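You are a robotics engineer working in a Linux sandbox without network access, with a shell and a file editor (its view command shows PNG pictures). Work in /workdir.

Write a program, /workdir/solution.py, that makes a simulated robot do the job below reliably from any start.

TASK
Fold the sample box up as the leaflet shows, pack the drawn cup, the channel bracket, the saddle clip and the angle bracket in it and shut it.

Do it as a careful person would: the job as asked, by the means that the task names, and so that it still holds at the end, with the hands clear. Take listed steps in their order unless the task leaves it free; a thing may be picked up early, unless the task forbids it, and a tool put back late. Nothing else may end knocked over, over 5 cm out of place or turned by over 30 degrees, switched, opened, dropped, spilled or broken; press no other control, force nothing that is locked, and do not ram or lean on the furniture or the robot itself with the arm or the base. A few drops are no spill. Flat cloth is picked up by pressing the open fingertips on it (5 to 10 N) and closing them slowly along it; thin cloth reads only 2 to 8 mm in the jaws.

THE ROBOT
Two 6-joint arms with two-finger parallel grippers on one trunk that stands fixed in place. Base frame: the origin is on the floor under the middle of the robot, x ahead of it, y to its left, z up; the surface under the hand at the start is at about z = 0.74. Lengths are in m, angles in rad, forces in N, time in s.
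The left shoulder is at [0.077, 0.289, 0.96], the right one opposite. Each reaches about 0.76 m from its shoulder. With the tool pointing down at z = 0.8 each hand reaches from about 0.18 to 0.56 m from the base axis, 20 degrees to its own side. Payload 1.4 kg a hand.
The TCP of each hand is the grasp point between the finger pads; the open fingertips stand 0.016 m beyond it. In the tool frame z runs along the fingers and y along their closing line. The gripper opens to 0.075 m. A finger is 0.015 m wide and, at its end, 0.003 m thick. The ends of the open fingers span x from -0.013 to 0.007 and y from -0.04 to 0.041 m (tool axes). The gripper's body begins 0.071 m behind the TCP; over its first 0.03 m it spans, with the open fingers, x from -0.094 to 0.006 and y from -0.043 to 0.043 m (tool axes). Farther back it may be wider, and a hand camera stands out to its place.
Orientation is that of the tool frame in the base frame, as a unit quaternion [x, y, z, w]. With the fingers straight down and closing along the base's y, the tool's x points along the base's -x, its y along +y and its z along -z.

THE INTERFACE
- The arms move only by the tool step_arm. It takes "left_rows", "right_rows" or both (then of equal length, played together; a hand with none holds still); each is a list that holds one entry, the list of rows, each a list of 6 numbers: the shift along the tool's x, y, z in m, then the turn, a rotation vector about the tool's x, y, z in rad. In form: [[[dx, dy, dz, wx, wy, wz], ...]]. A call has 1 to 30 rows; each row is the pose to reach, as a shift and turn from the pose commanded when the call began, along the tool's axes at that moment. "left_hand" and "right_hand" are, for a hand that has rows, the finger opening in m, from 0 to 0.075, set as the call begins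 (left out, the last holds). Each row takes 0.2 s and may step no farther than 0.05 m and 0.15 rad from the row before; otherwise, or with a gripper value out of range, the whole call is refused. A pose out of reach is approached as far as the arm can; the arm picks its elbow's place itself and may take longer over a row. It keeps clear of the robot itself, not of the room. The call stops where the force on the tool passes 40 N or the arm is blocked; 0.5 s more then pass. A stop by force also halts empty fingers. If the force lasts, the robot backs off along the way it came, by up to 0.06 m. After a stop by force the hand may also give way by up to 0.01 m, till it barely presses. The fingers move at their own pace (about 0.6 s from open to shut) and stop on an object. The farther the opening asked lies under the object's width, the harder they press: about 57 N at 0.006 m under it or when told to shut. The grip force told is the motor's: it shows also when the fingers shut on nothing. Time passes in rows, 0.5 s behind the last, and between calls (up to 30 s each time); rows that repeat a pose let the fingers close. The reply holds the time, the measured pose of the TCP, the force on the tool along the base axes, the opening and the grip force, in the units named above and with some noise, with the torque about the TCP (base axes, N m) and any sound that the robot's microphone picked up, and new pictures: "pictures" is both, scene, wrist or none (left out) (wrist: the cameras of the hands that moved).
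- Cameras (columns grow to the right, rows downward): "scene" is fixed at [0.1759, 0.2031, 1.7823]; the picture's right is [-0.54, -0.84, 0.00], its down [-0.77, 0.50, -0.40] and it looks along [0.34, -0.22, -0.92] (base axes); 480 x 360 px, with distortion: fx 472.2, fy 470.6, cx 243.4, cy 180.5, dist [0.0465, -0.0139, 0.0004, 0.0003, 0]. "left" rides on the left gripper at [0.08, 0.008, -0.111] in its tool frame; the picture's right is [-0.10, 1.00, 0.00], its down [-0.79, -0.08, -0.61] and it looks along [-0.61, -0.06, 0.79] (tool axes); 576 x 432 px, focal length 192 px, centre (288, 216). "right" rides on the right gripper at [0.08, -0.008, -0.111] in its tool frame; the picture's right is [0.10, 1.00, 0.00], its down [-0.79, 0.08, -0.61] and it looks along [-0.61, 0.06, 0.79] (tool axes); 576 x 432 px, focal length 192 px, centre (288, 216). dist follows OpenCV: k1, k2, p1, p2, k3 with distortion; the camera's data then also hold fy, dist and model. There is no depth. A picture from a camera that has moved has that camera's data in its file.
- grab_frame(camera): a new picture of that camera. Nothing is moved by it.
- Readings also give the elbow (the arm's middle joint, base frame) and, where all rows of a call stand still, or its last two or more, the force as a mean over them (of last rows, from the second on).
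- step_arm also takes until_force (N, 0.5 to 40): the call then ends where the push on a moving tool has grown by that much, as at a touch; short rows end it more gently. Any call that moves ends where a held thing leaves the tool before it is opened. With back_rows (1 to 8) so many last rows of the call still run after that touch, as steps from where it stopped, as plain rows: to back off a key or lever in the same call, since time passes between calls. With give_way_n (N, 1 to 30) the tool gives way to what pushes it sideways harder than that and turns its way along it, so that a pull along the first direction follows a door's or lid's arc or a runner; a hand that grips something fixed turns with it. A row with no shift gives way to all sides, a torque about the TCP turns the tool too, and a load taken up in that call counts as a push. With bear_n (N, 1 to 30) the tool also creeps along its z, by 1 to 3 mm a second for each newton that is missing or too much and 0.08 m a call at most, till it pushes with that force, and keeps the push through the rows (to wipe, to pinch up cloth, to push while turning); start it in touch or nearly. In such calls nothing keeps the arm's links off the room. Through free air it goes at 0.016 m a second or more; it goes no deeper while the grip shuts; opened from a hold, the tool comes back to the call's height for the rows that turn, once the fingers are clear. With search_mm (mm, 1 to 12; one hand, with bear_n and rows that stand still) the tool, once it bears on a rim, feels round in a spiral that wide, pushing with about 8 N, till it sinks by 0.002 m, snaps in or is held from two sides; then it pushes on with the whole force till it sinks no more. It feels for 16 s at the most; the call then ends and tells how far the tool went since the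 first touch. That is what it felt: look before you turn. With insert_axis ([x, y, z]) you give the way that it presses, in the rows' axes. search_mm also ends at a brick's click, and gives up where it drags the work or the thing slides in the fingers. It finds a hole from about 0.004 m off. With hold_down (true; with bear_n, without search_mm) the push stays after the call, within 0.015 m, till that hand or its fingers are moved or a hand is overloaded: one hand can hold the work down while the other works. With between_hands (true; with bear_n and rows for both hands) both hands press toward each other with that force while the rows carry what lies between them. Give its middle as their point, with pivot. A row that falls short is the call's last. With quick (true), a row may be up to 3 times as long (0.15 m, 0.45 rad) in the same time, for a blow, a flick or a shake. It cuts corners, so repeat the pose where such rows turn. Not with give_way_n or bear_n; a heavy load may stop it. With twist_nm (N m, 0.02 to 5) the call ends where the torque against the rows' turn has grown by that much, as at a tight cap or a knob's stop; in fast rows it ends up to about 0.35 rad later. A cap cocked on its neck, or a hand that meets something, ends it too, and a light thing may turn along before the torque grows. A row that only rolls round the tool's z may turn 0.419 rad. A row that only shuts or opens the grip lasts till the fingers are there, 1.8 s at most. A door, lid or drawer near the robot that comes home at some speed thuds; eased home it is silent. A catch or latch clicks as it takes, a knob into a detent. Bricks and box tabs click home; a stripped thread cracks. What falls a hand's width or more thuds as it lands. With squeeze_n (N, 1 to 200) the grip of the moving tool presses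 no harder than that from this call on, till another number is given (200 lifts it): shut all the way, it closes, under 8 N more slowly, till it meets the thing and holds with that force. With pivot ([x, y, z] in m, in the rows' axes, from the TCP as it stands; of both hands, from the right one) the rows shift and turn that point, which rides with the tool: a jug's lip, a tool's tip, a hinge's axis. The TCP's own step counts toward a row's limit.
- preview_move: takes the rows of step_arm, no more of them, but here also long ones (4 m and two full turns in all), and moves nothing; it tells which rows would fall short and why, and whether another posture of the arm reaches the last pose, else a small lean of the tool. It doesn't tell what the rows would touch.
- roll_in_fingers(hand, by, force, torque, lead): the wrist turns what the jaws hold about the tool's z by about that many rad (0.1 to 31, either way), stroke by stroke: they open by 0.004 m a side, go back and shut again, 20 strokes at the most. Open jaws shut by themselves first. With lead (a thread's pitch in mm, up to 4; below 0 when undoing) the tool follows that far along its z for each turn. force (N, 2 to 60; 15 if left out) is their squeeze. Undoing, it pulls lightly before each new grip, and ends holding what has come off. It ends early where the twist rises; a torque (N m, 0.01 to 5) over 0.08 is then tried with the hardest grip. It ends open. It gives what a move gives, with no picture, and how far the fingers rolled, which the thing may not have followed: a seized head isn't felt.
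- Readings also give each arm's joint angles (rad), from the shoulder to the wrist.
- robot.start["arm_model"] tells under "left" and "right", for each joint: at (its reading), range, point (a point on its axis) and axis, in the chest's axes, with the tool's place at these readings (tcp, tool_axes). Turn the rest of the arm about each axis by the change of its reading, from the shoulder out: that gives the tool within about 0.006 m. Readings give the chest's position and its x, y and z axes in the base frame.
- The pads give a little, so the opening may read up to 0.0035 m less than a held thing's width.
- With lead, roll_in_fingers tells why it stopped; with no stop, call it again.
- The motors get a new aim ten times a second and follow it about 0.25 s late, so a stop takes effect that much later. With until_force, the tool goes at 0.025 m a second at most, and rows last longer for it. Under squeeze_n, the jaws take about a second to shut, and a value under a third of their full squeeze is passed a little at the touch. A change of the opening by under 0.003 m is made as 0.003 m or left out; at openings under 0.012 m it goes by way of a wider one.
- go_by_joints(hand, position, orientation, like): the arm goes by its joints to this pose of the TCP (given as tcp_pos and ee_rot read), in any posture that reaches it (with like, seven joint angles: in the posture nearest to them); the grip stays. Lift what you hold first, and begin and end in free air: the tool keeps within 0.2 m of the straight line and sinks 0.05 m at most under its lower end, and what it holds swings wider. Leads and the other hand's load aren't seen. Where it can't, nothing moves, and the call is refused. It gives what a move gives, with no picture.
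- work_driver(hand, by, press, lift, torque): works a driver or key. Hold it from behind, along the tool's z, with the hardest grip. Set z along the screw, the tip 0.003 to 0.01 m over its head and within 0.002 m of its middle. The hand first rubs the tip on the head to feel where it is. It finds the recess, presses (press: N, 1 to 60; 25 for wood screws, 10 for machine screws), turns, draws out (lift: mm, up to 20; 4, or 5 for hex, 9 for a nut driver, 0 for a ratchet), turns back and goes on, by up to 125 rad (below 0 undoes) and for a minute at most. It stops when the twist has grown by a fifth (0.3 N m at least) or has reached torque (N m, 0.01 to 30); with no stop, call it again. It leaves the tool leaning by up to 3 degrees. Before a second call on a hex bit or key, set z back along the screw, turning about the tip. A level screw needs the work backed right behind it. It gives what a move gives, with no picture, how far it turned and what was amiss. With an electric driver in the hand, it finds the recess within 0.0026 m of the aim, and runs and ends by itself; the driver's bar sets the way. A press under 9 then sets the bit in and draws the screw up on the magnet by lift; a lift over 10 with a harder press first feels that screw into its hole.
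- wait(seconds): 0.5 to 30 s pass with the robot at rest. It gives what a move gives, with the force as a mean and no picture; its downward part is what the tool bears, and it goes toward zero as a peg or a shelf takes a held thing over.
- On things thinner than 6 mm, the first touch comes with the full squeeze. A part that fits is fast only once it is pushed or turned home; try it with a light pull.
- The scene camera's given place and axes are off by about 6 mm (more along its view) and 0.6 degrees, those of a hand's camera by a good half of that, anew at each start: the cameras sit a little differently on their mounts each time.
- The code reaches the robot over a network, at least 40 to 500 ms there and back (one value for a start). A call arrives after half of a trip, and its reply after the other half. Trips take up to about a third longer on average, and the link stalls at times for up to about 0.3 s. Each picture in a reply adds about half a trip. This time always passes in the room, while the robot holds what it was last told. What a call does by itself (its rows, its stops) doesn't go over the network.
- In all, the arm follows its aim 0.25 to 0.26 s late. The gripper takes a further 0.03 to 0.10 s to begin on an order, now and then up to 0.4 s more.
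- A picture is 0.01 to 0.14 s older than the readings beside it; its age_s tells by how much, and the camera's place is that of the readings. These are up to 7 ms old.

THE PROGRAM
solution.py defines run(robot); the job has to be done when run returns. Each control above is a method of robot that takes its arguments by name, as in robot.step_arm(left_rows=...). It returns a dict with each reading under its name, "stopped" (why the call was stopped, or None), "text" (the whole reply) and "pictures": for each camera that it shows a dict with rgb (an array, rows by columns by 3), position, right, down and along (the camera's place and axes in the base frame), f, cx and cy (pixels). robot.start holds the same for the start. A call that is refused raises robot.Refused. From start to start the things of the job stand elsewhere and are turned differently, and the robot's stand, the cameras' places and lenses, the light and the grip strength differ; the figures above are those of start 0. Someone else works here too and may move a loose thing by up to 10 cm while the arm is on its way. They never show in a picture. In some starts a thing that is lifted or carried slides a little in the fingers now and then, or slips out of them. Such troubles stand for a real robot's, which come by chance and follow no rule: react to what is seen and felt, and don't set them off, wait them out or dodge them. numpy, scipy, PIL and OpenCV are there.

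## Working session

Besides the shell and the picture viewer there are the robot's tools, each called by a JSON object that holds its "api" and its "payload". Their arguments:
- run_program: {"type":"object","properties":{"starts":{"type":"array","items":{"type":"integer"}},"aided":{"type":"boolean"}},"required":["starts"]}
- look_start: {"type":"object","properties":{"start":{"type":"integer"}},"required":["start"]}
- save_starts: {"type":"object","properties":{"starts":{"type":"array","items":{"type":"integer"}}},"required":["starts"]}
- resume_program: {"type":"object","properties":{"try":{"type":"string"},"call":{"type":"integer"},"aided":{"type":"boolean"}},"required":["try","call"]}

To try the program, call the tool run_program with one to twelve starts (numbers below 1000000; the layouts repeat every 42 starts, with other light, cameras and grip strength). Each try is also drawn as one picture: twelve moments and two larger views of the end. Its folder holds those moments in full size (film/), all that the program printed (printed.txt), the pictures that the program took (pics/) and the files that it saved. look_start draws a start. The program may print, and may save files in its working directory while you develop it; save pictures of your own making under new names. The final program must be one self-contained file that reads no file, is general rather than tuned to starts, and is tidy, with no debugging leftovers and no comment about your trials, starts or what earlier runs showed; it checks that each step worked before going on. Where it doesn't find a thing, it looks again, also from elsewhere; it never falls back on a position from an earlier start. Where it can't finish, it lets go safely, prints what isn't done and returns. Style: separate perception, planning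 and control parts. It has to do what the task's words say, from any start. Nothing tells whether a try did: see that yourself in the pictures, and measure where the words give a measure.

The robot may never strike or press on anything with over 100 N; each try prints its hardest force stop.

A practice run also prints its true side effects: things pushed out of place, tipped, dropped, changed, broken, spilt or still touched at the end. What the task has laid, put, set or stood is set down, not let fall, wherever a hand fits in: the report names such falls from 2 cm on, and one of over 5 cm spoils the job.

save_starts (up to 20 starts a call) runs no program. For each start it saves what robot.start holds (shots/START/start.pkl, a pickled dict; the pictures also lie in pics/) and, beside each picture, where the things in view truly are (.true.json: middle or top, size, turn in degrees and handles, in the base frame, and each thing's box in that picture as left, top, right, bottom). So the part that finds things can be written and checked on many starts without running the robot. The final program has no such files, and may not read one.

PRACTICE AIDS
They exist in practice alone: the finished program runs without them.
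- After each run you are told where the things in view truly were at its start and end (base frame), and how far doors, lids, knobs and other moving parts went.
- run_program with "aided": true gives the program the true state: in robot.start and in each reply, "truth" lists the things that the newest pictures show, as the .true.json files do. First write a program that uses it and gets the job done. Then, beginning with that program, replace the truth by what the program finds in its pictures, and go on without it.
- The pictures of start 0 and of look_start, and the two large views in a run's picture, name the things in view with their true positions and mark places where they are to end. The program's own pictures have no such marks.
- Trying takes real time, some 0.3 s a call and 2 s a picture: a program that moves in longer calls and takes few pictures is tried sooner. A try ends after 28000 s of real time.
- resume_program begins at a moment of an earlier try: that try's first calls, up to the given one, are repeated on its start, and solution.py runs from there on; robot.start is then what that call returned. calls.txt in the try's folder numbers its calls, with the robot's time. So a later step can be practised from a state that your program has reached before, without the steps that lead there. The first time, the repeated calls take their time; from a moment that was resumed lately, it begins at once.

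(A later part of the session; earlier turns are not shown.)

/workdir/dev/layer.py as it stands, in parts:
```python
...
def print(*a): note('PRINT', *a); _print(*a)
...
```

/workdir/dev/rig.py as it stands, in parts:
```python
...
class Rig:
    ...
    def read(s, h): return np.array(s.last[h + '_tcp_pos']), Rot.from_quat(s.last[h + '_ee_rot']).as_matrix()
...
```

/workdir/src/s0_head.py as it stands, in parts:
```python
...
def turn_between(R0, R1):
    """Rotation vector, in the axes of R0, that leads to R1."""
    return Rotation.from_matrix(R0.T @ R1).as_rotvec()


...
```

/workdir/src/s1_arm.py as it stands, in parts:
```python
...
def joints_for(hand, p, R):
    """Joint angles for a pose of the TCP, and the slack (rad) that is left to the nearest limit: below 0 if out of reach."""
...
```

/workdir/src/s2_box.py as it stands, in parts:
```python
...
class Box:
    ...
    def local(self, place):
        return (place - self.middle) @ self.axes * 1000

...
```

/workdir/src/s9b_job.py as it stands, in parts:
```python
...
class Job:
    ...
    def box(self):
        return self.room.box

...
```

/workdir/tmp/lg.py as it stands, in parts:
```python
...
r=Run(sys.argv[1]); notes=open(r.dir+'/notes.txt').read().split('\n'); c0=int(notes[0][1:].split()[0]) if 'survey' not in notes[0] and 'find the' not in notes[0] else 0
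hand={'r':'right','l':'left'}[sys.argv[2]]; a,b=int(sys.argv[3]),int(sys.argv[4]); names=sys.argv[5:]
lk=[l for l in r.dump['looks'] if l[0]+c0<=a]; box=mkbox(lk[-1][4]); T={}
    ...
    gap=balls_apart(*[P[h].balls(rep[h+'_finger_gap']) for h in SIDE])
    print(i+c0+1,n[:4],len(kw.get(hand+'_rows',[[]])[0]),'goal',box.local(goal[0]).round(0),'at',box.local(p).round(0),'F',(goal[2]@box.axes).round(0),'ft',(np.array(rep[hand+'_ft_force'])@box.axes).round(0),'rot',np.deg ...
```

```bash
cd /workdir; for s in 21 26; do echo "#### $s"; cut -c1-200 runs/056_start$s/notes.txt; done
```

```text
#### 21
[0 t0] === 0 find the blank and the parts
[46 t107] survey mirror 1 at 318,-15,12 edge 0.156 leaflet 0.532 cha 0.86 299,-271 (3mm 0d) sad 0.83 290,416 (2mm 1d) dra 0.70 387,-317 (3mm -1d) ang 0.48 876,558 (676mm -139d)
[46 t107] === 1 make room
[46 t107] locate angle bracket
[48 t125] parts l11
[50 t130] parts l12 ang 0.50 871,465 (663mm -154d)
[53 t142] parts r11 dra 0.83 387,-318 (2mm -1d) cha 0.92 299,-273 (1mm 0d)
[53 t142] take r cha w30 tilt0
[63 t158]    took True 29.7
[64 t160] set_down r cha w30 tilt0
[73 t172] parts r12 cha 0.93 298,-419 (5mm 0d)
[75 t177] parts r13 dra 0.75 387,-321 (4mm 2d) cha 0.57 299,-415 (2mm -1d)
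[75 t177] take r dra w40 tilt0
[82 t189]    took True 38.8
[83 t191] set_down r dra w40 tilt0
[89 t199] parts r14 dra 0.73 420,-418 (4mm 2d) cha 0.90 298,-418 (4mm -1d)
[89 t199] PRINT Trying to make room: a part cannot be moved aside
[89 t199] let_go
[95 t214] locate angle bracket
[97 t217] parts l13
[99 t222] parts l14 ang 0.48 869,435 (661mm -154d)
[99 t222] PRINT Trying to make room: a part cannot be moved aside
[99 t222] let_go
[105 t236] cpu 34
#### 26
[0 t0] === 0 find the blank and the parts
[46 t90] survey mirror 1 at 507,-15,-4 edge 0.348 leaflet 0.788 ang 0.87 418,324 (1mm 0d) cha 0.71 574,-290 (3mm -1d) dra 0.70 763,-238 (2mm 1d) sad 0.63 651,373 (3mm -1d)
[46 t90] === 1 make room
[49 t112] parts l11 ang 0.83 417,326 (2mm -1d)
[49 t112] take l ang w2 tilt0
[57 t124]    took True 0.8
[58 t125] set_down l ang w2 tilt0
[67 t135] parts l12 ang 0.89 441,401 (3mm -2d)
[71 t150] parts r11 cha 0.92 574,-292 (2mm -1d)
[71 t150] take r cha w30 tilt14
[78 t160]    took True 29.6
[79 t163] set_down r cha w30 tilt14
[88 t173] parts r12 cha 0.88 460,-420 (3mm 0d)
[92 t186] parts l13 sad 0.81 646,374 (2mm 0d)
[94 t192] parts l14 sad 0.65 645,378 (5mm 0d)
[94 t192] take l sad w24 tilt45
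[104 t205]    took True 23.6
[105 t208] set_down l sad w24 tilt45
[113 t217] parts l15 ang 0.77 436,407 (10mm -2d) sad 0.85 422,499 (4mm -1d)
[113 t217] PRINT Trying to make room: a part cannot be moved aside
[113 t217] let_go
[119 t230] PRINT Trying to make room: a part cannot be moved aside
[119 t230] let_go
[125 t239] cpu 35
```

```bash
cd /workdir; for s in 40 13; do echo "#### $s"; awk '/=== 2/,0' runs/056_start$s/notes.txt | cut -c1-180 | head -60; done
```

```text
#### 40
[86 t150] === 2 fold up the sides
[88 t158] drag
[92 t164] look r15 q0.82:111 at 380,-57,-0 err 1,-2,0 w1
[95 t170] look l11 q0.88:67 at 380,-55,-0 err 1,-1,0 w3
[104 t185] look r16 q0.83:76 at 378,-54,0 err -1,1,0 w2 fs=-2(0)
[104 t185] stroke 16 16 -3 -> True
[110 t203] stroke 24 16 -3 -> True
[121 t227] look r17 q0.82:75 at 378,-54,0 err -1,0,0 w2 fs=9(12)
[121 t227] push_over 12 151
[154 t259] look r18 q0.63:78 at 376,-54,-1 err -2,0,0 w1 fs=77(78) ffe=1(0) fbe=-16(-17)
[154 t259] push_over 77 157
[176 t281]    > stopped in row 1 (right hand): the arm was blocked; the commanded pose is now the measured one
[176 t281] PRINT Trying to fold up the sides: stopped in row 1 (right hand): the arm was blocked; the commanded pose is now the measured one
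[176 t281] let_go
[190 t306] look r19,s3,l12 q0.49:66/0.78:255/0.49:64 at 358,-52,-7 err 1,-0,0 w2
[192 t309] look r20 q0.78:56 at 356,-49,-7 err -1,3,0 w0
[192 t309] slide far side
[201 t321] look r21 q0.78:62 at 385,-51,0 err -2,2,1 w0
[205 t333] look l13 q0.89:74 at 387,-55,-0 err 0,-2,0 w3
[214 t347] look r22 q0.87:79 at 385,-53,0 err -2,1,1 w2 ns=2(0)
[214 t347] stroke 16 16 -3
[220 t354]    > right hand out of reach, approached as far as the arm can: row 9 (row 9: the arm would meet the robot's body; short by 0.003 m and 0.017 rad) -> True
[223 t368] stroke 24 16 -3
[230 t376]    > right hand out of reach, approached as far as the arm can: row 9 (row 9: the arm would meet the robot's body; short by 0.003 m and 0.017 rad) -> True
[236 t393] look r23 q0.86:77 at 386,-54,-0 err -1,-0,0 w1 ns=15(15)
[236 t393] push_over 15 145
[265 t424] look r24 q0.90:94 at 387,-51,0 err -1,3,-0 w1 ns=84(84) nfe=-4(-3) nbe=-3(-3)
[265 t424] === 3 turn in the front ears
[268 t432] look r25 q0.88:97 at 392,-58,1 err 3,-3,-0 w1 ns=80(84) nfe=-3(-3)
[268 t432] turn_ear near front ear
[279 t456] look r26 q0.86:98 at 392,-56,0 err 3,-2,-0 w1 ns=82(84) nfe=90(87)
[282 t463] look r27 q0.86:113 at 389,-55,0 err -0,-1,-0 w1 fs=80(78) ffe=-0(0)
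[282 t463] turn_ear far front ear
[293 t488] look r28 q0.86:126 at 389,-55,0 err 0,-1,-0 w1 fs=81(78) ffe=88(85)
[293 t488] === 4 roll and lock the front wall
[297 t496] look l14 q0.83:106 at 390,-57,1 err 1,-2,0 w2 ffe=84(85)
[302 t504] look r29 q0.91:111 at 391,-58,0 err 2,-3,-0 w1 fr=0(0) ri=-1(-0) in=-0(0) nfe=86(87)
[302 t504] stroke 22 15 -3 -> True
[311 t527] stroke 31 15 -3 -> True
[320 t548] begin
[333 t567] look r30 q0.90:111 at 390,-57,0 err 1,-3,-0 w0 fr=14(14) ri=6(1) in=6(14)
[333 t567] crease_rim
[362 t604] look r31,s4 q0.46:118/0.69:197/0.72:137 at 389,-55,0 err 0,-0,-0 w1 fr=19(54) ri=35(1) in=35(14) ns=76(74)
[362 t604] crease_rim
[388 t648] look r32 q0.68:141 at 387,-56,1 err -2,-1,0 w2 fr=0(58) ri=71(1) in=78(14) ns=71(67)
[388 t648] begin
[404 t669] look r33 q0.89:111 at 390,-55,1 err 1,-1,0 w1 fr=45(45) ri=6(1) in=6(13) fs=76(74)
[404 t669] crease_rim
[431 t704] look r34 q0.69:139 at 389,-55,1 err -0,-1,-0 w1 fr=-0(58) ri=73(1) in=78(14)
[431 t704] begin
[449 t727] look r35 q0.89:108 at 389,-55,1 err 0,-1,0 w0 fr=44(45) ri=7(1) in=8(13)
[449 t727] crease_rim
[476 t761] look r36 q0.68:139 at 389,-55,1 err -0,-1,-0 w1 fr=-1(58) ri=75(1) in=78(14)
[476 t761] begin
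[494 t785] look r37 q0.89:110 at 390,-55,1 err 1,-1,0 w1 fr=45(45) ri=6(1) in=6(13)
[494 t785] crease_rim
[519 t818] PRINT Trying to roll and lock the front wall: the front wall does not lock
[519 t818] let_go
[527 t837] look l15 q0.75:105 at 387,-54,1 err 1,-2,-0 w2 fr=49(57) ri=28(1) in=18(14)
[534 t847] look r38 q0.68:137 at 388,-53,0 err 1,-1,-0 w0 fr=-1(57) ri=73(1) in=78(14)
#### 13
[101 t199] === 2 fold up the sides
[103 t211] drag
[107 t219] look l13 q0.97:85 at 465,23,-33 err 1,2,-1 w2
[109 t225] drag
[113 t233] look l14 q0.86:113 at 438,33,-19 err 2,3,0 w3
[115 t239] drag
[119 t246] look l15 q0.84:100 at 416,45,-8 err 0,3,0 w4
[121 t252] drag
[125 t260] look l16 q0.86:125 at 395,53,-1 err 0,2,-0 w2
[127 t264] drag
[131 t270] look l17 q0.87:114 at 379,49,0 err -1,4,-1 w2
[134 t277] look r15 q0.77:75 at 379,48,0 err -1,3,-1 w5
[143 t293] look l18 q0.90:81 at 378,48,0 err -2,3,-1 w2 fs=-3(0)
[143 t293] stroke 16 16 -3 -> True
[152 t316] stroke 24 16 -3
[160 t336]    > stopped in row 18 (left hand): the arm was blocked; the commanded pose is now the measured one
[160 t336] PRINT Trying to fold up the sides: stopped in row 18 (left hand): the arm was blocked; the commanded pose is now the measured one
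[160 t336] let_go
[171 t360] look r16 q0.77:77 at 382,47,-0 err -0,3,0 w5 fs=13(14)
[179 t375] look l19 q0.89:82 at 381,47,-0 err -0,2,-0 w3 fs=10(14)
[181 t377] look l20 q0.87:83 at 381,48,-0 err -0,2,-0 w3 fs=9(14)
[181 t377] push_over 12 151
[211 t416] look l21 q0.82:105 at 381,48,0 err -0,3,-1 w2 fs=84(86) ffe=-8(-9) fbe=-7(-7)
[213 t420] look l22 q0.86:84 at 381,47,0 err -0,2,-0 w1 ns=1(0)
[213 t420] stroke 16 16 -3
[218 t428]    > left hand out of reach, approached as far as the arm can: row 10 (row 10: the arm would meet the robot's body; short by 0.005 m and 0.017 rad) -> True
[221 t441] stroke 24 16 -3
[228 t451]    > left hand out of reach, approached as far as the arm can: row 10 (row 10: the arm would meet the robot's body; short by 0.007 m and 0.035 rad) -> True
[234 t469] look l23 q0.87:82 at 381,47,1 err 0,2,-0 w2 ns=14(14)
[234 t469] push_over 14 145
[264 t506] look l24 q0.92:84 at 381,47,0 err -1,2,0 w2 ns=85(84) nfe=-1(-1) nbe=-2(-1)
[264 t506] === 3 turn in the front ears
[267 t515] look l25 q0.93:100 at 384,47,0 err 2,2,0 w1 ns=82(84) nfe=-1(-1)
[267 t515] turn_ear near front ear
[278 t541] look l26 q0.89:106 at 384,47,0 err 2,2,0 w0 ns=82(84) nfe=89(88)
[281 t549] look l27 q0.93:100 at 381,49,-0 err -1,4,-0 w2 fs=87(86) ffe=-9(-9)
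[281 t549] turn_ear far front ear
[292 t576] look l28 q0.89:108 at 381,49,0 err -0,4,-1 w1 fs=87(86) ffe=86(83)
[292 t576] === 4 roll and lock the front wall
[296 t585] look r17 q0.78:137 at 381,50,0 err 1,3,-0 w4
[302 t595] look l29 q0.85:103 at 382,48,1 err 1,2,-0 w1 fr=-0(0) ri=1(-0) in=2(0)
[302 t595] stroke 22 15 -3 -> True
[311 t619] stroke 31 15 -3 -> True
[319 t641] begin
[334 t664] look l30 q0.83:103 at 381,48,1 err 0,2,-0 w1 fr=14(14) ri=6(1) in=6(14)
[334 t664] crease_rim
[357 t700] look l31 q0.76:130 at 381,47,1 err -1,1,-0 w1 fr=55(52) ri=22(36) in=21(14) ffe=80(84)
[357 t700] roll_over
[378 t734] look l32 q0.82:126 at 382,45,1 err 0,0,-0 w1 fr=50(52) ri=45(54) in=57(51)
[378 t734] roll_over
[384 t746] PRINT Trying to roll and lock the front wall: the inner wall does not go down
[384 t746] let_go
[392 t767] look r18 q0.61:88 at 381,47,0 err 1,2,-0 w1 fr=90(52) ri=88(54) in=88(51)
[398 t777] look l33 q0.81:137 at 382,45,1 err 1,0,-0 w1 fr=51(52) ri=46(54) in=59(51)
[398 t777] roll_over
[404 t788] PRINT Trying to roll and lock the front wall: the inner wall does not go down
[404 t788] let_go
[410 t805] cpu 57
```

```bash
cd /workdir; python3 tmp/lg.py 056_start40 r 122 177 "right side" "right front ear" "right back ear" | cut -c1-175; cat dev/off.py
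```

```text
122 step 3 goal [144. -55.  27.] at [143. -53.  30.] F [0. 0. 0.] ft [-6. -2.  1.] rot [-0. -0. -0.] g59 apart 67 slack 0.57  12.1 0.1 0.1
123 step 3 goal [143. -55.   4.] at [143. -54.   5.] F [0. 0. 0.] ft [-0. -0.  2.] rot [ 0. -0. -0.] g59 apart 60 slack 0.61  12.1 0.1 0.1
124 step 1 goal [143. -55.   4.] at [144. -55.   5.] F [0. 0. 0.] ft [-3. -2.  1.] rot [0. 0. 0.] g59 apart 61 slack 0.61  12.1 0.1 0.1
125 step 3 goal [137. -55.   4.] at [131. -57.   4.] F [-7. -0. -1.] ft [12.  1.  1.] rot [-1.  0.  1.] g59 apart 62 slack 0.67  12.8 0.1 0.1
126 step 2 goal [134. -55.  13.] at [129. -58.   9.] F [-7.  0. -0.] ft [ 9. -0. -0.] rot [-1.  0.  1.] g59 apart 63 slack 0.68  19.5 0.1 0.1
127 step 2 goal [130. -55.  22.] at [126. -58.  16.] F [-6.  0. -1.] ft [ 8. -1. -0.] rot [-1.  1.  1.] g59 apart 64 slack 0.68  27.2 0.1 0.1
128 step 2 goal [123. -55.  31.] at [120. -58.  26.] F [-6. -0. -0.] ft [12.  2. -2.] rot [-0.  1.  1.] g59 apart 68 slack 0.68  40.3 0.1 0.1
129 step 2 goal [115. -55.  37.] at [114. -59.  32.] F [-5.  0. -0.] ft [ 8.  0. -1.] rot [-0.  1.  1.] g59 apart 70 slack 0.69  51.2 0.1 0.1
130 step 2 goal [105. -55.  39.] at [106. -59.  37.] F [-5.  0. -0.] ft [8. 0. 0.] rot [-0.  1.  1.] g59 apart 72 slack 0.70  62.4 0.1 0.1
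131 step 2 goal [ 98. -55.  41.] at [ 94. -59.  43.] F [-5.  0.  0.] ft [7. 1. 1.] rot [-1.  1.  1.] g59 apart 75 slack 0.70  77.3 0.1 0.1
132 step 3 goal [ 85. -55.  42.] at [ 83. -58.  39.] F [-4. -0. -2.] ft [6. 0. 2.] rot [-0.  1.  1.] g59 apart 72 slack 0.75  90.4 0.1 0.1
133 step 2 goal [ 74. -55.  41.] at [ 82. -58.  39.] F [-2.  0. -2.] ft [6. 0. 1.] rot [2. 0. 0.] g59 apart 72 slack 0.82  92.2 0.1 0.1
134 step 1 goal [ 73. -55.  40.] at [ 75. -58.  39.] F [-4. -0. -1.] ft [ 8.  1. -1.] rot [1. 1. 0.] g59 apart 71 slack 0.81  102.1 0.1 -2.5
135 step 2 goal [ 67. -55.  38.] at [ 71. -59.  37.] F [-4.  0. -2.] ft [ 8. -0.  1.] rot [ 1.  1. -0.] g59 apart 71 slack 0.83  108.0 0.1 -7.9
136 step 1 goal [ 63. -55.  35.] at [ 67. -58.  36.] F [-6.  0. -2.] ft [10. -0.  2.] rot [1. 0. 0.] g59 apart 70 slack 0.85  113.0 0.1 -12.7
137 step 1 goal [ 59. -55.  32.] at [ 64. -58.  35.] F [-7. -0. -3.] ft [10. -0.  3.] rot [1. 0. 0.] g59 apart 69 slack 0.85  117.6 0.1 -17.4
138 step 1 goal [ 57. -55.  30.] at [ 59. -59.  32.] F [-8. -0. -5.] ft [11. -0.  6.] rot [1. 1. 0.] g59 apart 69 slack 0.86  123.6 0.1 -24.0
139 step 1 goal [ 54. -55.  26.] at [ 58. -59.  31.] F [-8.  0. -7.] ft [ 9. -1.  8.] rot [1. 1. 0.] g59 apart 68 slack 0.87  125.7 0.1 -26.4
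140 step 1 goal [ 53. -55.  25.] at [ 55. -60.  29.] F [-9. -0. -9.] ft [10. -2. 10.] rot [1. 1. 0.] g59 apart 69 slack 0.88  127.7 0.1 -28.6
141 step 1 goal [ 51. -55.  22.] at [ 53. -60.  28.] F [ -9.  -0. -11.] ft [ 9. -1. 15.] rot [1. 1. 0.] g59 apart 68 slack 0.89  129.6 0.1 -31.0
142 step 1 goal [ 51. -55.  21.] at [ 52. -60.  27.] F [ -8.   0. -13.] ft [ 9. -1. 16.] rot [1. 1. 0.] g59 apart 68 slack 0.89  130.9 0.1 -32.5
143 step 1 goal [ 51. -55.  21.] at [ 52. -60.  27.] F [ -7.   0. -13.] ft [ 5. -1. 16.] rot [1. 1. 0.] g59 apart 68 slack 0.89  131.2 0.1 -32.9
144 step 1 goal [ 51. -55.  21.] at [ 52. -60.  27.] F [ -7.  -0. -13.] ft [ 6. -2. 16.] rot [1. 1. 0.] g59 apart 68 slack 0.89  131.5 0.1 -33.2
145 step 1 goal [ 51. -55.  21.] at [ 52. -61.  27.] F [ -7.  -0. -14.] ft [ 6. -2. 16.] rot [1. 1. 0.] g59 apart 68 slack 0.90  131.8 0.1 -33.5
146 step 1 goal [ 51. -55.  21.] at [ 52. -61.  26.] F [ -6.  -0. -14.] ft [ 4. -3. 15.] rot [1. 1. 0.] g59 apart 68 slack 0.90  132.0 0.1 -33.7
147 step 1 goal [ 51. -55.  21.] at [ 53. -60.  27.] F [ -5.   0. -15.] ft [ 4. -1. 15.] rot [1. 1. 0.] g59 apart 67 slack 0.90  132.2 0.1 -33.9
148 step 1 goal [ 51. -55.  21.] at [ 53. -61.  26.] F [ -6.  -0. -14.] ft [ 5. -2. 15.] rot [1. 1. 0.] g59 apart 67 slack 0.90  132.3 0.1 -34.0
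149 step 1 goal [ 51. -55.  21.] at [ 53. -61.  26.] F [ -5.  -0. -15.] ft [ 5. -1. 16.] rot [1. 1. 0.] g59 apart 67 slack 0.90  132.5 0.0 -34.2
150 step 1 goal [ 51. -55.  21.] at [ 55. -60.  26.] F [ -5.   0. -15.] ft [ 3. -2. 17.] rot [1. 1. 0.] g59 apart 66 slack 0.91  132.6 0.0 -34.3
151 step 13 goal [113. -55.  36.] at [112. -55.  35.] F [0. 0. 0.] ft [-5. -2.  0.] rot [-0.  0.  0.] g59 apart 68 slack 0.70  78.0 0.0 -17.0
152 step 2 goal [113. -55.  66.] at [109. -55.  62.] F [0. 0. 0.] ft [ 0. -1. -2.] rot [-1.  0.  0.] g59 apart 83 slack 0.61  78.0 0.0 -16.9
153 step 4 goal [107. -55.  76.] at [105. -55.  77.] F [0. 0. 0.] ft [-3. -0.  0.] rot [-0. -0.  0.] g59 apart 95 slack 0.50  78.0 0.0 -16.9
155 step 1 goal [141. -57.  66.] at [140. -57.  67.] F [0. 0. 0.] ft [-4. -1. -1.] rot [ 0. -0.  0.] g59 apart 87 slack 0.52  78.0 0.0 -16.9
156 step 5 goal [102. -57.  39.] at [ 99. -57.  36.] F [0. 0. 0.] ft [ 5.  2. -1.] rot [-0. -0.  0.] g59 apart 70 slack 0.73  78.0 0.0 -16.9
157 step 1 goal [102. -57.  39.] at [100. -57.  39.] F [0. 0. 0.] ft [-4. -1. -0.] rot [-0.  0. -0.] g59 apart 71 slack 0.72  78.0 0.0 -16.9
158 step 1 goal [102. -57.  39.] at [103. -56.  39.] F [0. 0. 0.] ft [ 1.  0. -1.] rot [ 0. -0. -0.] g59 apart 71 slack 0.73  78.0 0.0 -16.9
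159 step 1 goal [102. -57.  39.] at [ 99. -59.  37.] F [0. 0. 0.] ft [-2.  0. -0.] rot [-0.  0. -0.] g59 apart 72 slack 0.72  78.0 0.0 -16.9
160 step 1 goal [ 96. -57.  39.] at [ 92. -60.  32.] F [-0.  0. -2.] ft [ 6.  2. -2.] rot [-1.  1.  0.] g59 apart 72 slack 0.74  80.3 0.0 -16.9
161 step 2 goal [ 86. -56.  42.] at [ 77. -60.  39.] F [-3.  0.  1.] ft [3. 2. 0.] rot [-2.  1.  1.] g59 apart 73 slack 0.74  97.6 0.0 -16.9
162 step 3 goal [ 69. -56.  40.] at [ 74. -58.  42.] F [-1.  0.  1.] ft [ 4. -1. -1.] rot [ 1.  0. -0.] g59 apart 73 slack 0.81  102.6 0.0 -16.9
163 step 1 goal [ 66. -56.  39.] at [ 63. -58.  39.] F [-3.  0.  1.] ft [ 7.  2. -1.] rot [-0.  1.  0.] g59 apart 71 slack 0.81  118.2 0.0 -16.9
164 step 2 goal [ 57. -56.  32.] at [ 62. -58.  38.] F [-2.  0. -0.] ft [5. 1. 1.] rot [1. 0. 0.] g59 apart 70 slack 0.86  120.0 0.0 -17.3
165 step 1 goal [ 56. -56.  32.] at [ 60. -58.  37.] F [-3.  0. -1.] ft [7. 1. 2.] rot [1. 0. 0.] g59 apart 70 slack 0.86  121.1 0.0 -18.5
166 step 1 goal [ 54. -56.  30.] at [ 58. -58.  36.] F [-4.  0. -3.] ft [7. 1. 5.] rot [ 1.  0. -0.] g59 apart 69 slack 0.87  123.4 0.0 -20.9
167 step 1 goal [ 53. -56.  29.] at [ 57. -58.  35.] F [-5.  0. -5.] ft [ 6. -0.  6.] rot [1. 1. 0.] g59 apart 69 slack 0.87  124.5 0.0 -22.2
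168 step 1 goal [ 52. -56.  28.] at [ 55. -59.  34.] F [-6.  0. -7.] ft [ 7. -1.  9.] rot [1. 1. 0.] g59 apart 69 slack 0.88  126.2 0.0 -24.0
169 step 1 goal [ 51. -56.  26.] at [ 54. -59.  33.] F [-6.  0. -9.] ft [ 7. -1.  9.] rot [1. 1. 0.] g59 apart 69 slack 0.89  127.7 0.0 -25.7
170 step 1 goal [ 50. -56.  25.] at [ 52. -59.  32.] F [ -7.   0. -11.] ft [ 5. -1. 13.] rot [1. 1. 0.] g59 apart 68 slack 0.89  129.1 0.0 -27.4
171 step 1 goal [ 49. -56.  24.] at [ 50. -61.  30.] F [ -7.   0. -13.] ft [ 8. -2. 15.] rot [1. 1. 0.] g59 apart 69 slack 0.89  130.2 0.0 -28.7
172 step 1 goal [ 48. -56.  21.] at [ 50. -60.  28.] F [ -6.   0. -15.] ft [ 7. -2. 17.] rot [1. 1. 0.] g59 apart 68 slack 0.90  131.3 0.0 -30.0
173 step 1 goal [ 47. -56.  20.] at [ 57. -59.  20.] F [ -5.   0. -15.] ft [ 4.  0. 12.] rot [ 2.  1. -0.] g59 apart 63 slack 0.95  131.6 0.0 -30.2
174 step 1 goal [ 46. -56.  18.] at [ 57. -59.  21.] F [ -6.   0. -14.] ft [ 9. -0. 16.] rot [ 2.  1. -0.] g59 apart 63 slack 0.95  131.6 0.0 -30.2
175 step 1 goal [ 46. -56.  18.] at [ 56. -59.  20.] F [ -8.   0. -13.] ft [10. -0. 15.] rot [ 2.  1. -0.] g59 apart 64 slack 0.95  131.7 0.0 -30.3
176 step 1 goal [ 46. -56.  18.] at [ 76. -55.  27.] F [ -9.   0. -12.] ft [2. 1. 1.] rot [ 7.  0. -1.] g59 apart 54 slack 1.01 STOP 93.7 0.0 -15.8
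177 step 3 goal [ 45. -50.  24.] at [ 36. -52.  23.] F [0. 0. 0.] ft [2. 0. 1.] rot [-2.  0.  0.] g69 apart 58 slack 0.97  89.2 0.0 -15.8
import glob,pickle,time,os,sys
for f in sorted(glob.glob('/workdir/src/s[0-8]*.py')): exec(open(f).read())
np.set_printoptions(precision=2,suppress=True,linewidth=190)
class Run:
    def __init__(s,name):
        s.dir=sorted(glob.glob(f'/workdir/runs/{name}*'))[-1]; s.log,s.dump=pickle.load(open(s.dir+'/log.pkl','rb'))
        s.files={c:sorted(glob.glob(f'{s.dir}/pics/*_{c}.png'),key=lambda f:int(os.path.basename(f).split('_')[0])) for c in ('scene','left','right')}
        s.first={c:len(f)-sum(k[0]==c for k in s.dump.get('views',{})) for c,f in s.files.items()}
    def truth(s,n=None):
        T={}
        for _,_,r in s.log[:n]:
            for t in r.get('truth') or []: T[t['name']]=t
        return T
    def view(s,cam,i,cal=None):
        n,q,tint,balls,*dr=s.dump['views'][cam,i]; shot=dict(s.log[n-1][2]['pictures'][cam]); shot['rgb']=cv2.imread(s.files[cam][i-1+s.first[cam]])[...,::-1].copy()
        v=View(cam,shot,tint,q,dr[0] if dr else np.zeros(6)); v.index=i; v.n=n
        if cal: cal.place(v)
        v.mask(np.vstack([b[:-6 if h==cam else None] for h,b in balls.items()])); return v
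def mkbox(d): return Box(d['middle'],d['yaw'],d['mirror'],d['folds'])
def mkcal(d): c=Calibration(); c.values=d['values'].copy(); return c
def tile(ims,n,path='/workdir/tmp/a.png'):
    h=max(i.shape[0] for i in ims);w=max(i.shape[1] for i in ims)
    W=np.zeros((h*((len(ims)+n-1)//n),w*n,3),np.uint8)
    for k,i in enumerate(ims): W[h*(k//n):h*(k//n)+i.shape[0],w*(k%n):w*(k%n)+i.shape[1]]=i
    cv2.imwrite(path,W[...,::-1])
def overlay(v,box,sc=1.5):
    im=cv2.resize(v.rgb,None,fx=sc,fy=sc,interpolation=cv2.INTER_CUBIC); im=(im*(0.6+0.4*cv2.resize(v.free,im.shape[1::-1]))[...,None]).astype('uint8'); e=BoxEdges(v,box,4)
    for (x,y),a,w in zip((e.pixel+.5)*sc,e.agreement(1.8),e.weight):
        if w>0: cv2.circle(im,(int(x),int(y)),1,(0,255,0) if a>0.5 else (255,0,0),-1)
    return im
```

```bash
cd /workdir; python3 - <<'P'
s=open('tmp/lg.py').read()
s=s.replace("""    print(i+c0+1,n[:4],len(kw.get(hand+'_rows',[[]])[0]),'goal',box.local(goal[0]).round(0),'at',box.local(p).round(0),'F',(goal[2]@box.axes).round(0),'ft',(np.array(rep[hand+'_ft_force'])@box.axes).round(0),'rot',np.degrees(turn_between(goal[1],P[hand].R)).round(0),'g%.0f'%(rep[hand+'_finger_gap']*1000),'apart %.0f'%(gap*1000),'slack %.2f'%joints_for(hand,P[hand].p,P[hand].R)[1],rep.get('stopped') and 'STOP' or '',*[T['sample box '+n]['now'] for n in names])""",
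"""    I=lambda v: ','.join(str(int(round(x))) for x in v)
    print(i+c0+1,n[:1]+str(len(kw.get(hand+'_rows',[[]])[0])),'G',I(box.local(goal[0])),'at',I(box.local(p)),'F',I(goal[2]@box.axes),'ft',I(np.array(rep[hand+'_ft_force'])@box.axes),'g%.0f'%(rep[hand+'_finger_gap']*1000),*(['rot',I(np.degrees(turn_between(goal[1],P[hand].R))),'ap%.0f'%(gap*1000),'sl%.2f'%joints_for(hand,P[hand].p,P[hand].R)[1]] if os.environ.get('X') else []),rep.get('stopped') and 'STOP' or '|',I([T['sample box '+n]['now'] for n in names]))""")
s=s.replace("names=sys.argv[5:]","names=[{'fw':'front wall','wt':'wall top','iw':'inner wall','ls':'left side','rs':'right side','lfe':'left front ear','rfe':'right front ear','lbe':'left back ear','rbe':'right back ear','bw':'back wall','fl':'lid flap','lw':'left lid wing','rw':'right lid wing'}.get(n,n) for n in sys.argv[5:]]")
open('tmp/lg.py','w').write(s)
P
python3 tmp/lg.py 056_start40 r 339 360 fw wt iw lfe rfe ls rs; echo; python3 tmp/lg.py 056_start13 l 340 384 fw wt iw lfe rfe ls rs
```

```text
339 s4 G -5,-165,23 at -4,-152,21 F 0,4,-1 ft 2,-3,-2 g60 | 26,6,18,87,85,84,77
340 s4 G -5,-152,40 at -5,-143,33 F 0,3,-4 ft 1,-1,-3 g60 | 33,7,20,87,85,84,77
341 s4 G -5,-136,54 at -7,-136,51 F 0,1,0 ft -1,-3,-2 g60 | 40,7,20,87,85,84,77
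342 s4 G -5,-117,64 at -7,-118,63 F 0,1,1 ft 3,0,-2 g60 | 52,7,20,87,85,84,77
343 s4 G -5,-99,71 at -6,-101,72 F 0,2,1 ft -4,-3,0 g60 | 67,6,18,87,85,84,77
344 s4 G -5,-79,73 at -7,-79,75 F 0,2,0 ft -3,-4,1 g60 | 85,6,18,89,88,84,76
345 s1 G -5,-79,73 at -7,-79,75 F 0,2,0 ft -4,-3,0 g60 | 85,5,18,89,88,84,76
346 s3 G -5,-74,70 at -6,-72,72 F 0,3,-1 ft -3,-3,2 g60 | 91,6,17,93,91,84,76
347 s2 G -5,-69,67 at -5,-72,70 F 0,2,-2 ft -1,-3,3 g60 | 91,6,18,97,93,84,76
348 s2 G -5,-68,66 at -6,-71,69 F 0,3,-4 ft -3,-5,6 g61 | 92,8,18,108,98,83,76
349 s2 G -5,-67,64 at -6,-70,68 F 0,3,-5 ft -1,-5,7 g61 | 92,8,18,111,99,83,76
350 s2 G -5,-66,63 at -6,-70,64 F 0,4,-7 ft -1,-6,7 g61 | 95,8,18,123,113,78,76
351 s2 G -5,-65,61 at -6,-72,59 F 0,3,-8 ft 0,-4,6 g61 | 95,4,14,122,115,78,76
352 s2 G -5,-63,58 at -6,-73,58 F 0,2,-9 ft 0,-3,11 g60 | 95,3,14,120,115,77,76
353 s2 G -5,-63,57 at -6,-72,58 F 0,2,-11 ft 2,-3,14 g60 | 95,3,14,119,116,77,76
354 s2 G -5,-63,57 at -6,-72,58 F 0,2,-11 ft 0,-4,14 g60 | 95,3,14,117,116,76,76
355 s2 G -5,-63,57 at -6,-72,58 F 0,2,-11 ft 1,-5,14 g60 | 95,3,14,116,116,76,76
356 s2 G -5,-63,57 at -6,-72,58 F 0,2,-11 ft 0,-4,14 g60 | 95,3,14,116,116,75,76
357 s2 G -5,-63,57 at -6,-72,58 F 0,2,-11 ft 0,-4,15 g60 | 96,3,14,115,116,75,76
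358 w0 G -5,-63,57 at -6,-72,58 F 0,2,-11 ft 1,-4,14 g60 | 96,3,14,114,116,74,75
359 s12 G -5,-133,107 at -6,-133,106 F 0,0,0 ft 0,1,0 g60 | 54,1,14,87,85,74,75
360 s4 G -8,-109,96 at -10,-110,94 F 0,0,0 ft 1,-1,0 g60 | 54,1,14,87,85,74,75

340 s4 G -5,-152,40 at -5,-149,35 F 0,3,-3 ft -1,-3,-1 g60 | 28,8,22,83,88,85,84
341 s4 G -5,-136,54 at -6,-134,49 F 0,2,-1 ft 2,-1,-2 g60 | 40,8,22,83,88,85,84
342 s4 G -5,-117,64 at -6,-116,61 F 0,2,0 ft 2,-2,-3 g60 | 54,7,20,83,88,84,84
343 s4 G -5,-99,71 at -6,-98,71 F 0,2,1 ft -3,-4,-1 g60 | 71,5,18,86,88,83,84
344 s4 G -5,-79,73 at -6,-77,74 F 0,2,1 ft -4,-3,0 g60 | 87,5,18,89,89,83,84
345 s1 G -5,-79,73 at -5,-77,74 F 0,2,0 ft -1,-3,0 g60 | 87,5,18,89,89,83,84
346 s3 G -5,-72,69 at -5,-71,73 F 0,3,-2 ft -3,-4,4 g60 | 90,7,19,91,90,83,84
347 s2 G -5,-68,66 at -5,-71,70 F 0,2,-2 ft -2,-4,5 g60 | 91,9,21,91,91,83,84
348 s2 G -5,-67,65 at -5,-68,69 F 0,3,-4 ft -3,-5,6 g60 | 91,12,25,97,98,83,84
349 s2 G -5,-66,63 at -5,-67,69 F 0,3,-5 ft -2,-4,8 g60 | 91,12,25,98,98,83,84
350 s2 G -5,-65,62 at -5,-64,67 F 0,4,-7 ft -4,-4,10 g60 | 92,17,29,102,103,83,83
351 s2 G -5,-64,60 at -4,-61,64 F 0,3,-8 ft -3,-1,10 g60 | 92,32,29,103,103,83,83
352 s2 G -5,-63,56 at -5,-59,56 F 0,1,-9 ft -3,-1,10 g60 | 91,57,29,98,98,83,83
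353 s2 G -5,-63,51 at -4,-62,53 F 0,-1,-9 ft 2,3,12 g60 | 90,65,29,96,96,85,85
354 w0 G -5,-63,51 at -4,-62,53 F 0,-1,-9 ft 2,2,10 g60 | 90,67,29,96,96,86,86
355 s12 G -5,-133,101 at -6,-134,101 F 0,0,0 ft 2,0,0 g60 | 52,36,14,84,88,86,84
356 s4 G -8,-109,96 at -10,-109,95 F 0,0,0 ft -2,-1,0 g60 | 52,36,14,84,88,86,84
358 s5 G -5,-125,76 at -6,-125,75 F 0,0,0 ft 1,1,2 g36 | 52,36,14,84,88,86,84
359 s10 G -5,-56,66 at -4,-58,69 F 0,0,0 ft -3,-2,1 g36 | 86,49,17,89,89,84,84
360 s2 G -5,-83,57 at -5,-86,60 F 0,0,-2 ft -1,-1,3 g36 | 91,60,23,96,97,85,84
361 s2 G -5,-83,49 at -6,-85,53 F 0,0,-3 ft 1,0,6 g36 | 91,66,28,97,98,86,86
362 s2 G -5,-83,41 at -6,-85,50 F 0,0,-4 ft 1,-1,9 g36 | 91,65,36,96,97,86,86
363 s2 G -5,-83,33 at -7,-83,25 F 0,0,-7 ft -1,-1,4 g36 | 89,94,43,90,90,90,90
364 s2 G -5,-83,25 at -6,-82,22 F 0,0,-4 ft 0,1,3 g36 | 89,96,42,90,90,90,90
365 s1 G -5,-83,25 at -6,-83,23 F 0,0,-2 ft 1,1,3 g36 | 89,96,42,90,90,90,90
366 s3 G -5,-82,25 at -6,-81,23 F 0,0,-1 ft 4,3,-2 g27 | 90,97,51,90,90,90,90
367 s3 G -5,-82,25 at -6,-81,23 F 0,0,0 ft 3,1,-2 g19 | 89,94,67,90,90,90,90
368 s7 G -5,-77,25 at -6,-74,24 F 0,0,0 ft 2,1,-1 g15 | 90,79,87,90,90,89,89
369 s4 G -5,-77,25 at -6,-75,24 F 0,0,0 ft 1,0,-2 g16 | 89,80,86,90,90,89,89
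370 s6 G -5,-77,13 at -7,-74,22 F 0,0,-10 ft 1,0,16 g16 | 89,80,86,90,90,89,89
371 s4 G -5,-77,13 at -6,-75,22 F 0,0,-15 ft -1,0,22 g16 | 89,80,86,90,90,89,89
372 s4 G -5,-77,13 at -7,-75,20 F 0,0,-20 ft -1,1,25 g16 | 89,81,86,90,90,89,89
373 s4 G -5,-77,13 at -8,-74,13 F 0,0,-25 ft -1,0,26 g17 | 89,80,87,90,90,89,89
374 s8 G -7,-74,13 at -6,-73,16 F 0,0,-4 ft 1,-1,8 g17 | 89,80,88,90,90,88,88
375 s3 G -7,-74,13 at -7,-71,11 F 0,0,-4 ft 1,1,3 g30 | 88,80,78,90,90,88,88
376 s4 G -7,-74,83 at -8,-73,85 F 0,0,0 ft -1,-1,-2 g30 | 52,54,51,84,87,86,84
377 s4 G -8,-90,111 at -9,-88,110 F 0,0,0 ft -1,1,-1 g30 | 52,54,51,84,87,86,84
379 s6 G -4,-115,27 at -5,-111,39 F 0,0,0 ft 0,-1,7 g36 | 53,60,55,87,92,86,85
380 s8 G -4,-78,45 at -5,-87,50 F 0,0,0 ft -3,-5,6 g36 | 81,54,51,88,88,85,84
381 s4 G -4,-81,39 at -5,-87,50 F 0,0,-2 ft -5,-3,9 g36 | 82,56,56,88,88,85,85
382 s2 G -4,-81,32 at -5,-87,49 F 0,0,-6 ft 0,-1,17 g36 | 82,56,56,88,88,85,85
383 s3 G -4,-81,25 at -6,-88,48 F 0,0,-12 ft 2,-1,27 g36 | 82,56,56,88,88,86,86
384 s1 G -4,-81,25 at -5,-87,48 F 0,0,-14 ft 0,-2,26 g36 | 82,56,56,88,88,86,86
```

```bash
cd /workdir; for s in 0 8; do echo "#### $s"; awk '/=== 2/,0' runs/056_start$s/notes.txt | cut -c1-150 | sed 's/out of reach, approached as far as the arm can/OOR/' ; done
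```

```text
#### 0
[114 t200] === 2 fold up the sides
[116 t212] drag
[120 t219] look r13 q0.94:106 at 431,-63,13 err -1,-3,0 w2
[122 t224] drag
[126 t232] look r14 q0.94:111 at 395,-47,3 err -2,-3,0 w2
[128 t236] drag
[132 t242] look r15 q0.94:112 at 386,-53,-0 err -1,-2,0 w2
[135 t248] look l15 q0.87:81 at 389,-51,-0 err 1,-1,0 w2
[143 t263] look r16 q0.93:83 at 387,-50,0 err -0,1,0 w1 fs=-2(0)
[143 t263] stroke 16 16 -3 -> True
[152 t284] stroke 24 16 -3 -> True
[163 t309] look r17 q0.91:81 at 388,-50,-0 err -0,0,0 w1 fs=10(13)
[163 t309] push_over 12 151
[195 t346] look r18 q0.75:100 at 388,-51,-0 err 0,-0,-0 w2 fs=83(85) ffe=-7(-7) fbe=-2(-2)
[197 t351] look r19 q0.93:89 at 387,-50,-1 err -0,1,-0 w2 ns=-1(0)
[197 t351] stroke 16 16 -3 -> False
[205 t371] stroke 16 16 -5 -> False
[213 t392] stroke 16 16 -2 -> False
[220 t411] PRINT Trying to fold up the sides: the finger slips off the edge of the card
[220 t411] let_go
[229 t434] look l16 q0.82:76 at 384,-51,-1 err -1,-1,0 w1 ns=10(0)
[238 t450] look r20 q0.87:84 at 385,-49,-1 err -1,1,0 w3 ns=3(0)
[238 t450] stroke 16 16 -3 -> True
[247 t471] stroke 24 16 -3 -> True
[257 t495] look r21 q0.85:83 at 384,-49,-1 err 0,0,0 w2 ns=8(11)
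[257 t495] push_over 12 145
[284 t526] look r22 q0.91:89 at 386,-49,-1 err -1,1,-0 w3 ns=85(84) nfe=-5(-6) nbe=-6(-6)
[284 t526] === 3 turn in the front ears
[287 t534] look r23 q0.92:99 at 386,-51,-1 err -1,-1,-0 w0 ns=82(84) nfe=-6(-6)
[287 t534] turn_ear near front ear
[298 t559] look r24 q0.93:99 at 385,-50,-1 err -1,-0,-1 w1 ns=83(85) nfe=89(88)
[301 t567] look r25 q0.90:121 at 385,-52,-1 err -0,-2,-0 w4 fs=86(85) ffe=-7(-7)
[301 t567] turn_ear far front ear
[312 t592] look r26 q0.89:129 at 385,-52,-1 err 0,-2,-0 w5 fs=87(85) ffe=87(86)
[312 t592] === 4 roll and lock the front wall
[316 t601] look l17 q0.80:129 at 386,-51,-1 err 1,-1,-0 w2
[324 t612] look r27 q0.90:102 at 385,-52,-1 err -1,-2,-1 w1 fr=1(0) ri=1(-0) in=2(0)
[324 t612] stroke 22 15 -3 -> True
[330 t633] stroke 31 15 -3 -> True
[336 t652] begin
[349 t672] look r28 q0.91:103 at 384,-52,-1 err -1,-2,-0 w2 fr=14(15) ri=7(1) in=8(13)
[349 t672] crease_rim
[378 t712] look r29 q0.80:112 at 384,-50,-1 err -1,-1,-0 w1 fr=51(52) ri=37(39) in=41(13)
[378 t712] roll_over
[397 t742] look r30 q0.82:116 at 385,-49,-1 err -1,0,-0 w2 fr=25(52) ri=36(19) in=35(12)
[397 t742] crease_rim
[418 t773] look r31 q0.91:121 at 385,-49,-1 err 0,-1,-0 w2 fr=53(52) ri=33(50) in=33(13) ffe=83(86)
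[418 t773] roll_over
[427 t787]    > stopped in row 3 (right hand): the held thing left the tool; the commanded pose is now the measured one
[427 t787] PRINT Trying to roll and lock the front wall: stopped in row 3 (right hand): the held thing left the tool; the commanded pose is now the me
[427 t787] let_go
[437 t807] look l18 q0.70:101 at 384,-46,-1 err 0,-1,0 w1 fr=90(52) ri=88(56) in=88(24)
[444 t818] look r32 q0.91:110 at 383,-45,-1 err -1,-1,-0 w2 fr=52(52) ri=43(56) in=44(24)
[444 t818] roll_over
[452 t831]    > stopped in row 3 (right hand): the held thing left the tool; the commanded pose is now the measured one
[452 t831] PRINT Trying to roll and lock the front wall: stopped in row 3 (right hand): the held thing left the tool; the commanded pose is now the me
[452 t831] let_go
[460 t846] cpu 55
#### 8
[155 t309] === 2 fold up the sides
[157 t320] drag
[161 t328] look l16 q0.93:115 at 394,30,-3 err 1,2,0 w2
[163 t334] drag
[167 t341] look l17 q0.89:113 at 384,57,1 err 2,2,-0 w3
[170 t348] look r25 q0.86:80 at 381,56,1 err -1,1,-0 w3
[179 t365] look l18 q0.91:80 at 379,55,1 err -2,-0,-0 w3 fs=-3(0)
[179 t365] stroke 16 16 -3 -> True
[188 t389] stroke 24 16 -3
[193 t407]    > stopped in row 18 (left hand): the arm was blocked (hand on something outside); the commanded pose is now the measured one
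[193 t407] PRINT Trying to fold up the sides: stopped in row 18 (left hand): the arm was blocked (hand on something outside); the commanded pose is no
[193 t407] let_go
[204 t433] look r26 q0.86:82 at 384,55,0 err -0,1,-1 w3 fs=13(14)
[213 t450] look l19 q0.89:81 at 383,54,0 err -2,-0,-1 w3 fs=8(14)
[213 t450] stroke 16 16 -3 -> True
[219 t471] stroke 24 16 -3 -> True
[229 t497] look l20 q0.89:78 at 383,54,0 err -2,-1,-1 w2 fs=11(20)
[229 t497] push_over 12 151
[261 t539] look l21 q0.75:56 at 379,53,2 err -1,-3,-1 w2 fs=78(79) ffe=0(-0) fbe=-7(-8)
[261 t539] push_over 78 156
[289 t576] look l22 q0.74:99 at 379,55,2 err -2,-0,-1 w2 fs=87(87) ffe=-11(-12) fbe=-9(-10)
[291 t581] look l23 q0.93:87 at 379,55,3 err -2,-1,-0 w1 ns=-1(0)
[291 t581] stroke 16 16 -3
[297 t591]    > left hand OOR: row 9 (row 9: the arm would meet the robot's body; short by 0.008 m and 0.03
[300 t605] stroke 24 16 -3
[307 t615]    > left hand OOR: row 9 (row 9: the arm would meet the robot's body; short by 0.009 m and 0.03
[313 t634] look l24 q0.90:88 at 380,56,3 err -1,1,-0 w1 ns=12(15)
[313 t634] push_over 12 145
[342 t674] look l25 q0.93:90 at 380,55,2 err -2,-1,0 w2 ns=84(84) nfe=-1(-1) nbe=-2(-1)
[342 t674] === 3 turn in the front ears
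[345 t684] look l26 q0.90:98 at 385,59,2 err 3,3,-0 w1 ns=81(84) nfe=-1(-1)
[345 t684] turn_ear near front ear
[356 t712] look l27 q0.86:100 at 385,59,2 err 3,2,0 w1 ns=82(84) nfe=89(87)
[359 t720] look l28 q0.91:124 at 382,57,2 err -0,1,0 w1 fs=89(87) ffe=-12(-12)
[359 t720] turn_ear far front ear
[370 t749] look l29 q0.88:128 at 381,57,3 err -1,0,-1 w1 fs=89(87) ffe=88(84)
[370 t749] === 4 roll and lock the front wall
[374 t759] look r27 q0.83:139 at 382,60,3 err 0,3,-1 w2 ffe=84(84)
[380 t770] look l30 q0.93:109 at 383,59,2 err 2,2,-1 w1 fr=0(0) ri=1(-0) in=1(0)
[380 t770] stroke 22 15 -3 -> True
[389 t795] stroke 31 15 -3 -> False
[398 t820] stroke 31 15 -5 -> True
[408 t846] begin
[423 t872] look l31 q0.93:107 at 382,59,2 err 1,1,-1 w0 fr=13(13) ri=7(4) in=7(13)
[423 t872] crease_rim
[449 t914] look l32 q0.89:116 at 382,57,2 err 0,-0,-1 w1 fr=53(52) ri=34(50) in=34(14)
[449 t914] roll_over
[458 t930]    > stopped in row 3 (left hand): the held thing left the tool; the commanded pose is now the measured one
[458 t930] PRINT Trying to roll and lock the front wall: stopped in row 3 (left hand): the held thing left the tool; the commanded pose is now the mea
[458 t930] let_go
[468 t952] look r28 q0.69:125 at 381,59,3 err 0,3,-0 w1 fr=90(52) ri=88(57) in=88(25)
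[476 t966] look l33 q0.89:109 at 381,57,3 err 0,0,-0 w1 fr=54(52) ri=38(57) in=47(25)
[476 t966] roll_over
[482 t978] PRINT Trying to roll and lock the front wall: the inner wall does not go down
[482 t978] let_go
[488 t996] cpu 62
```

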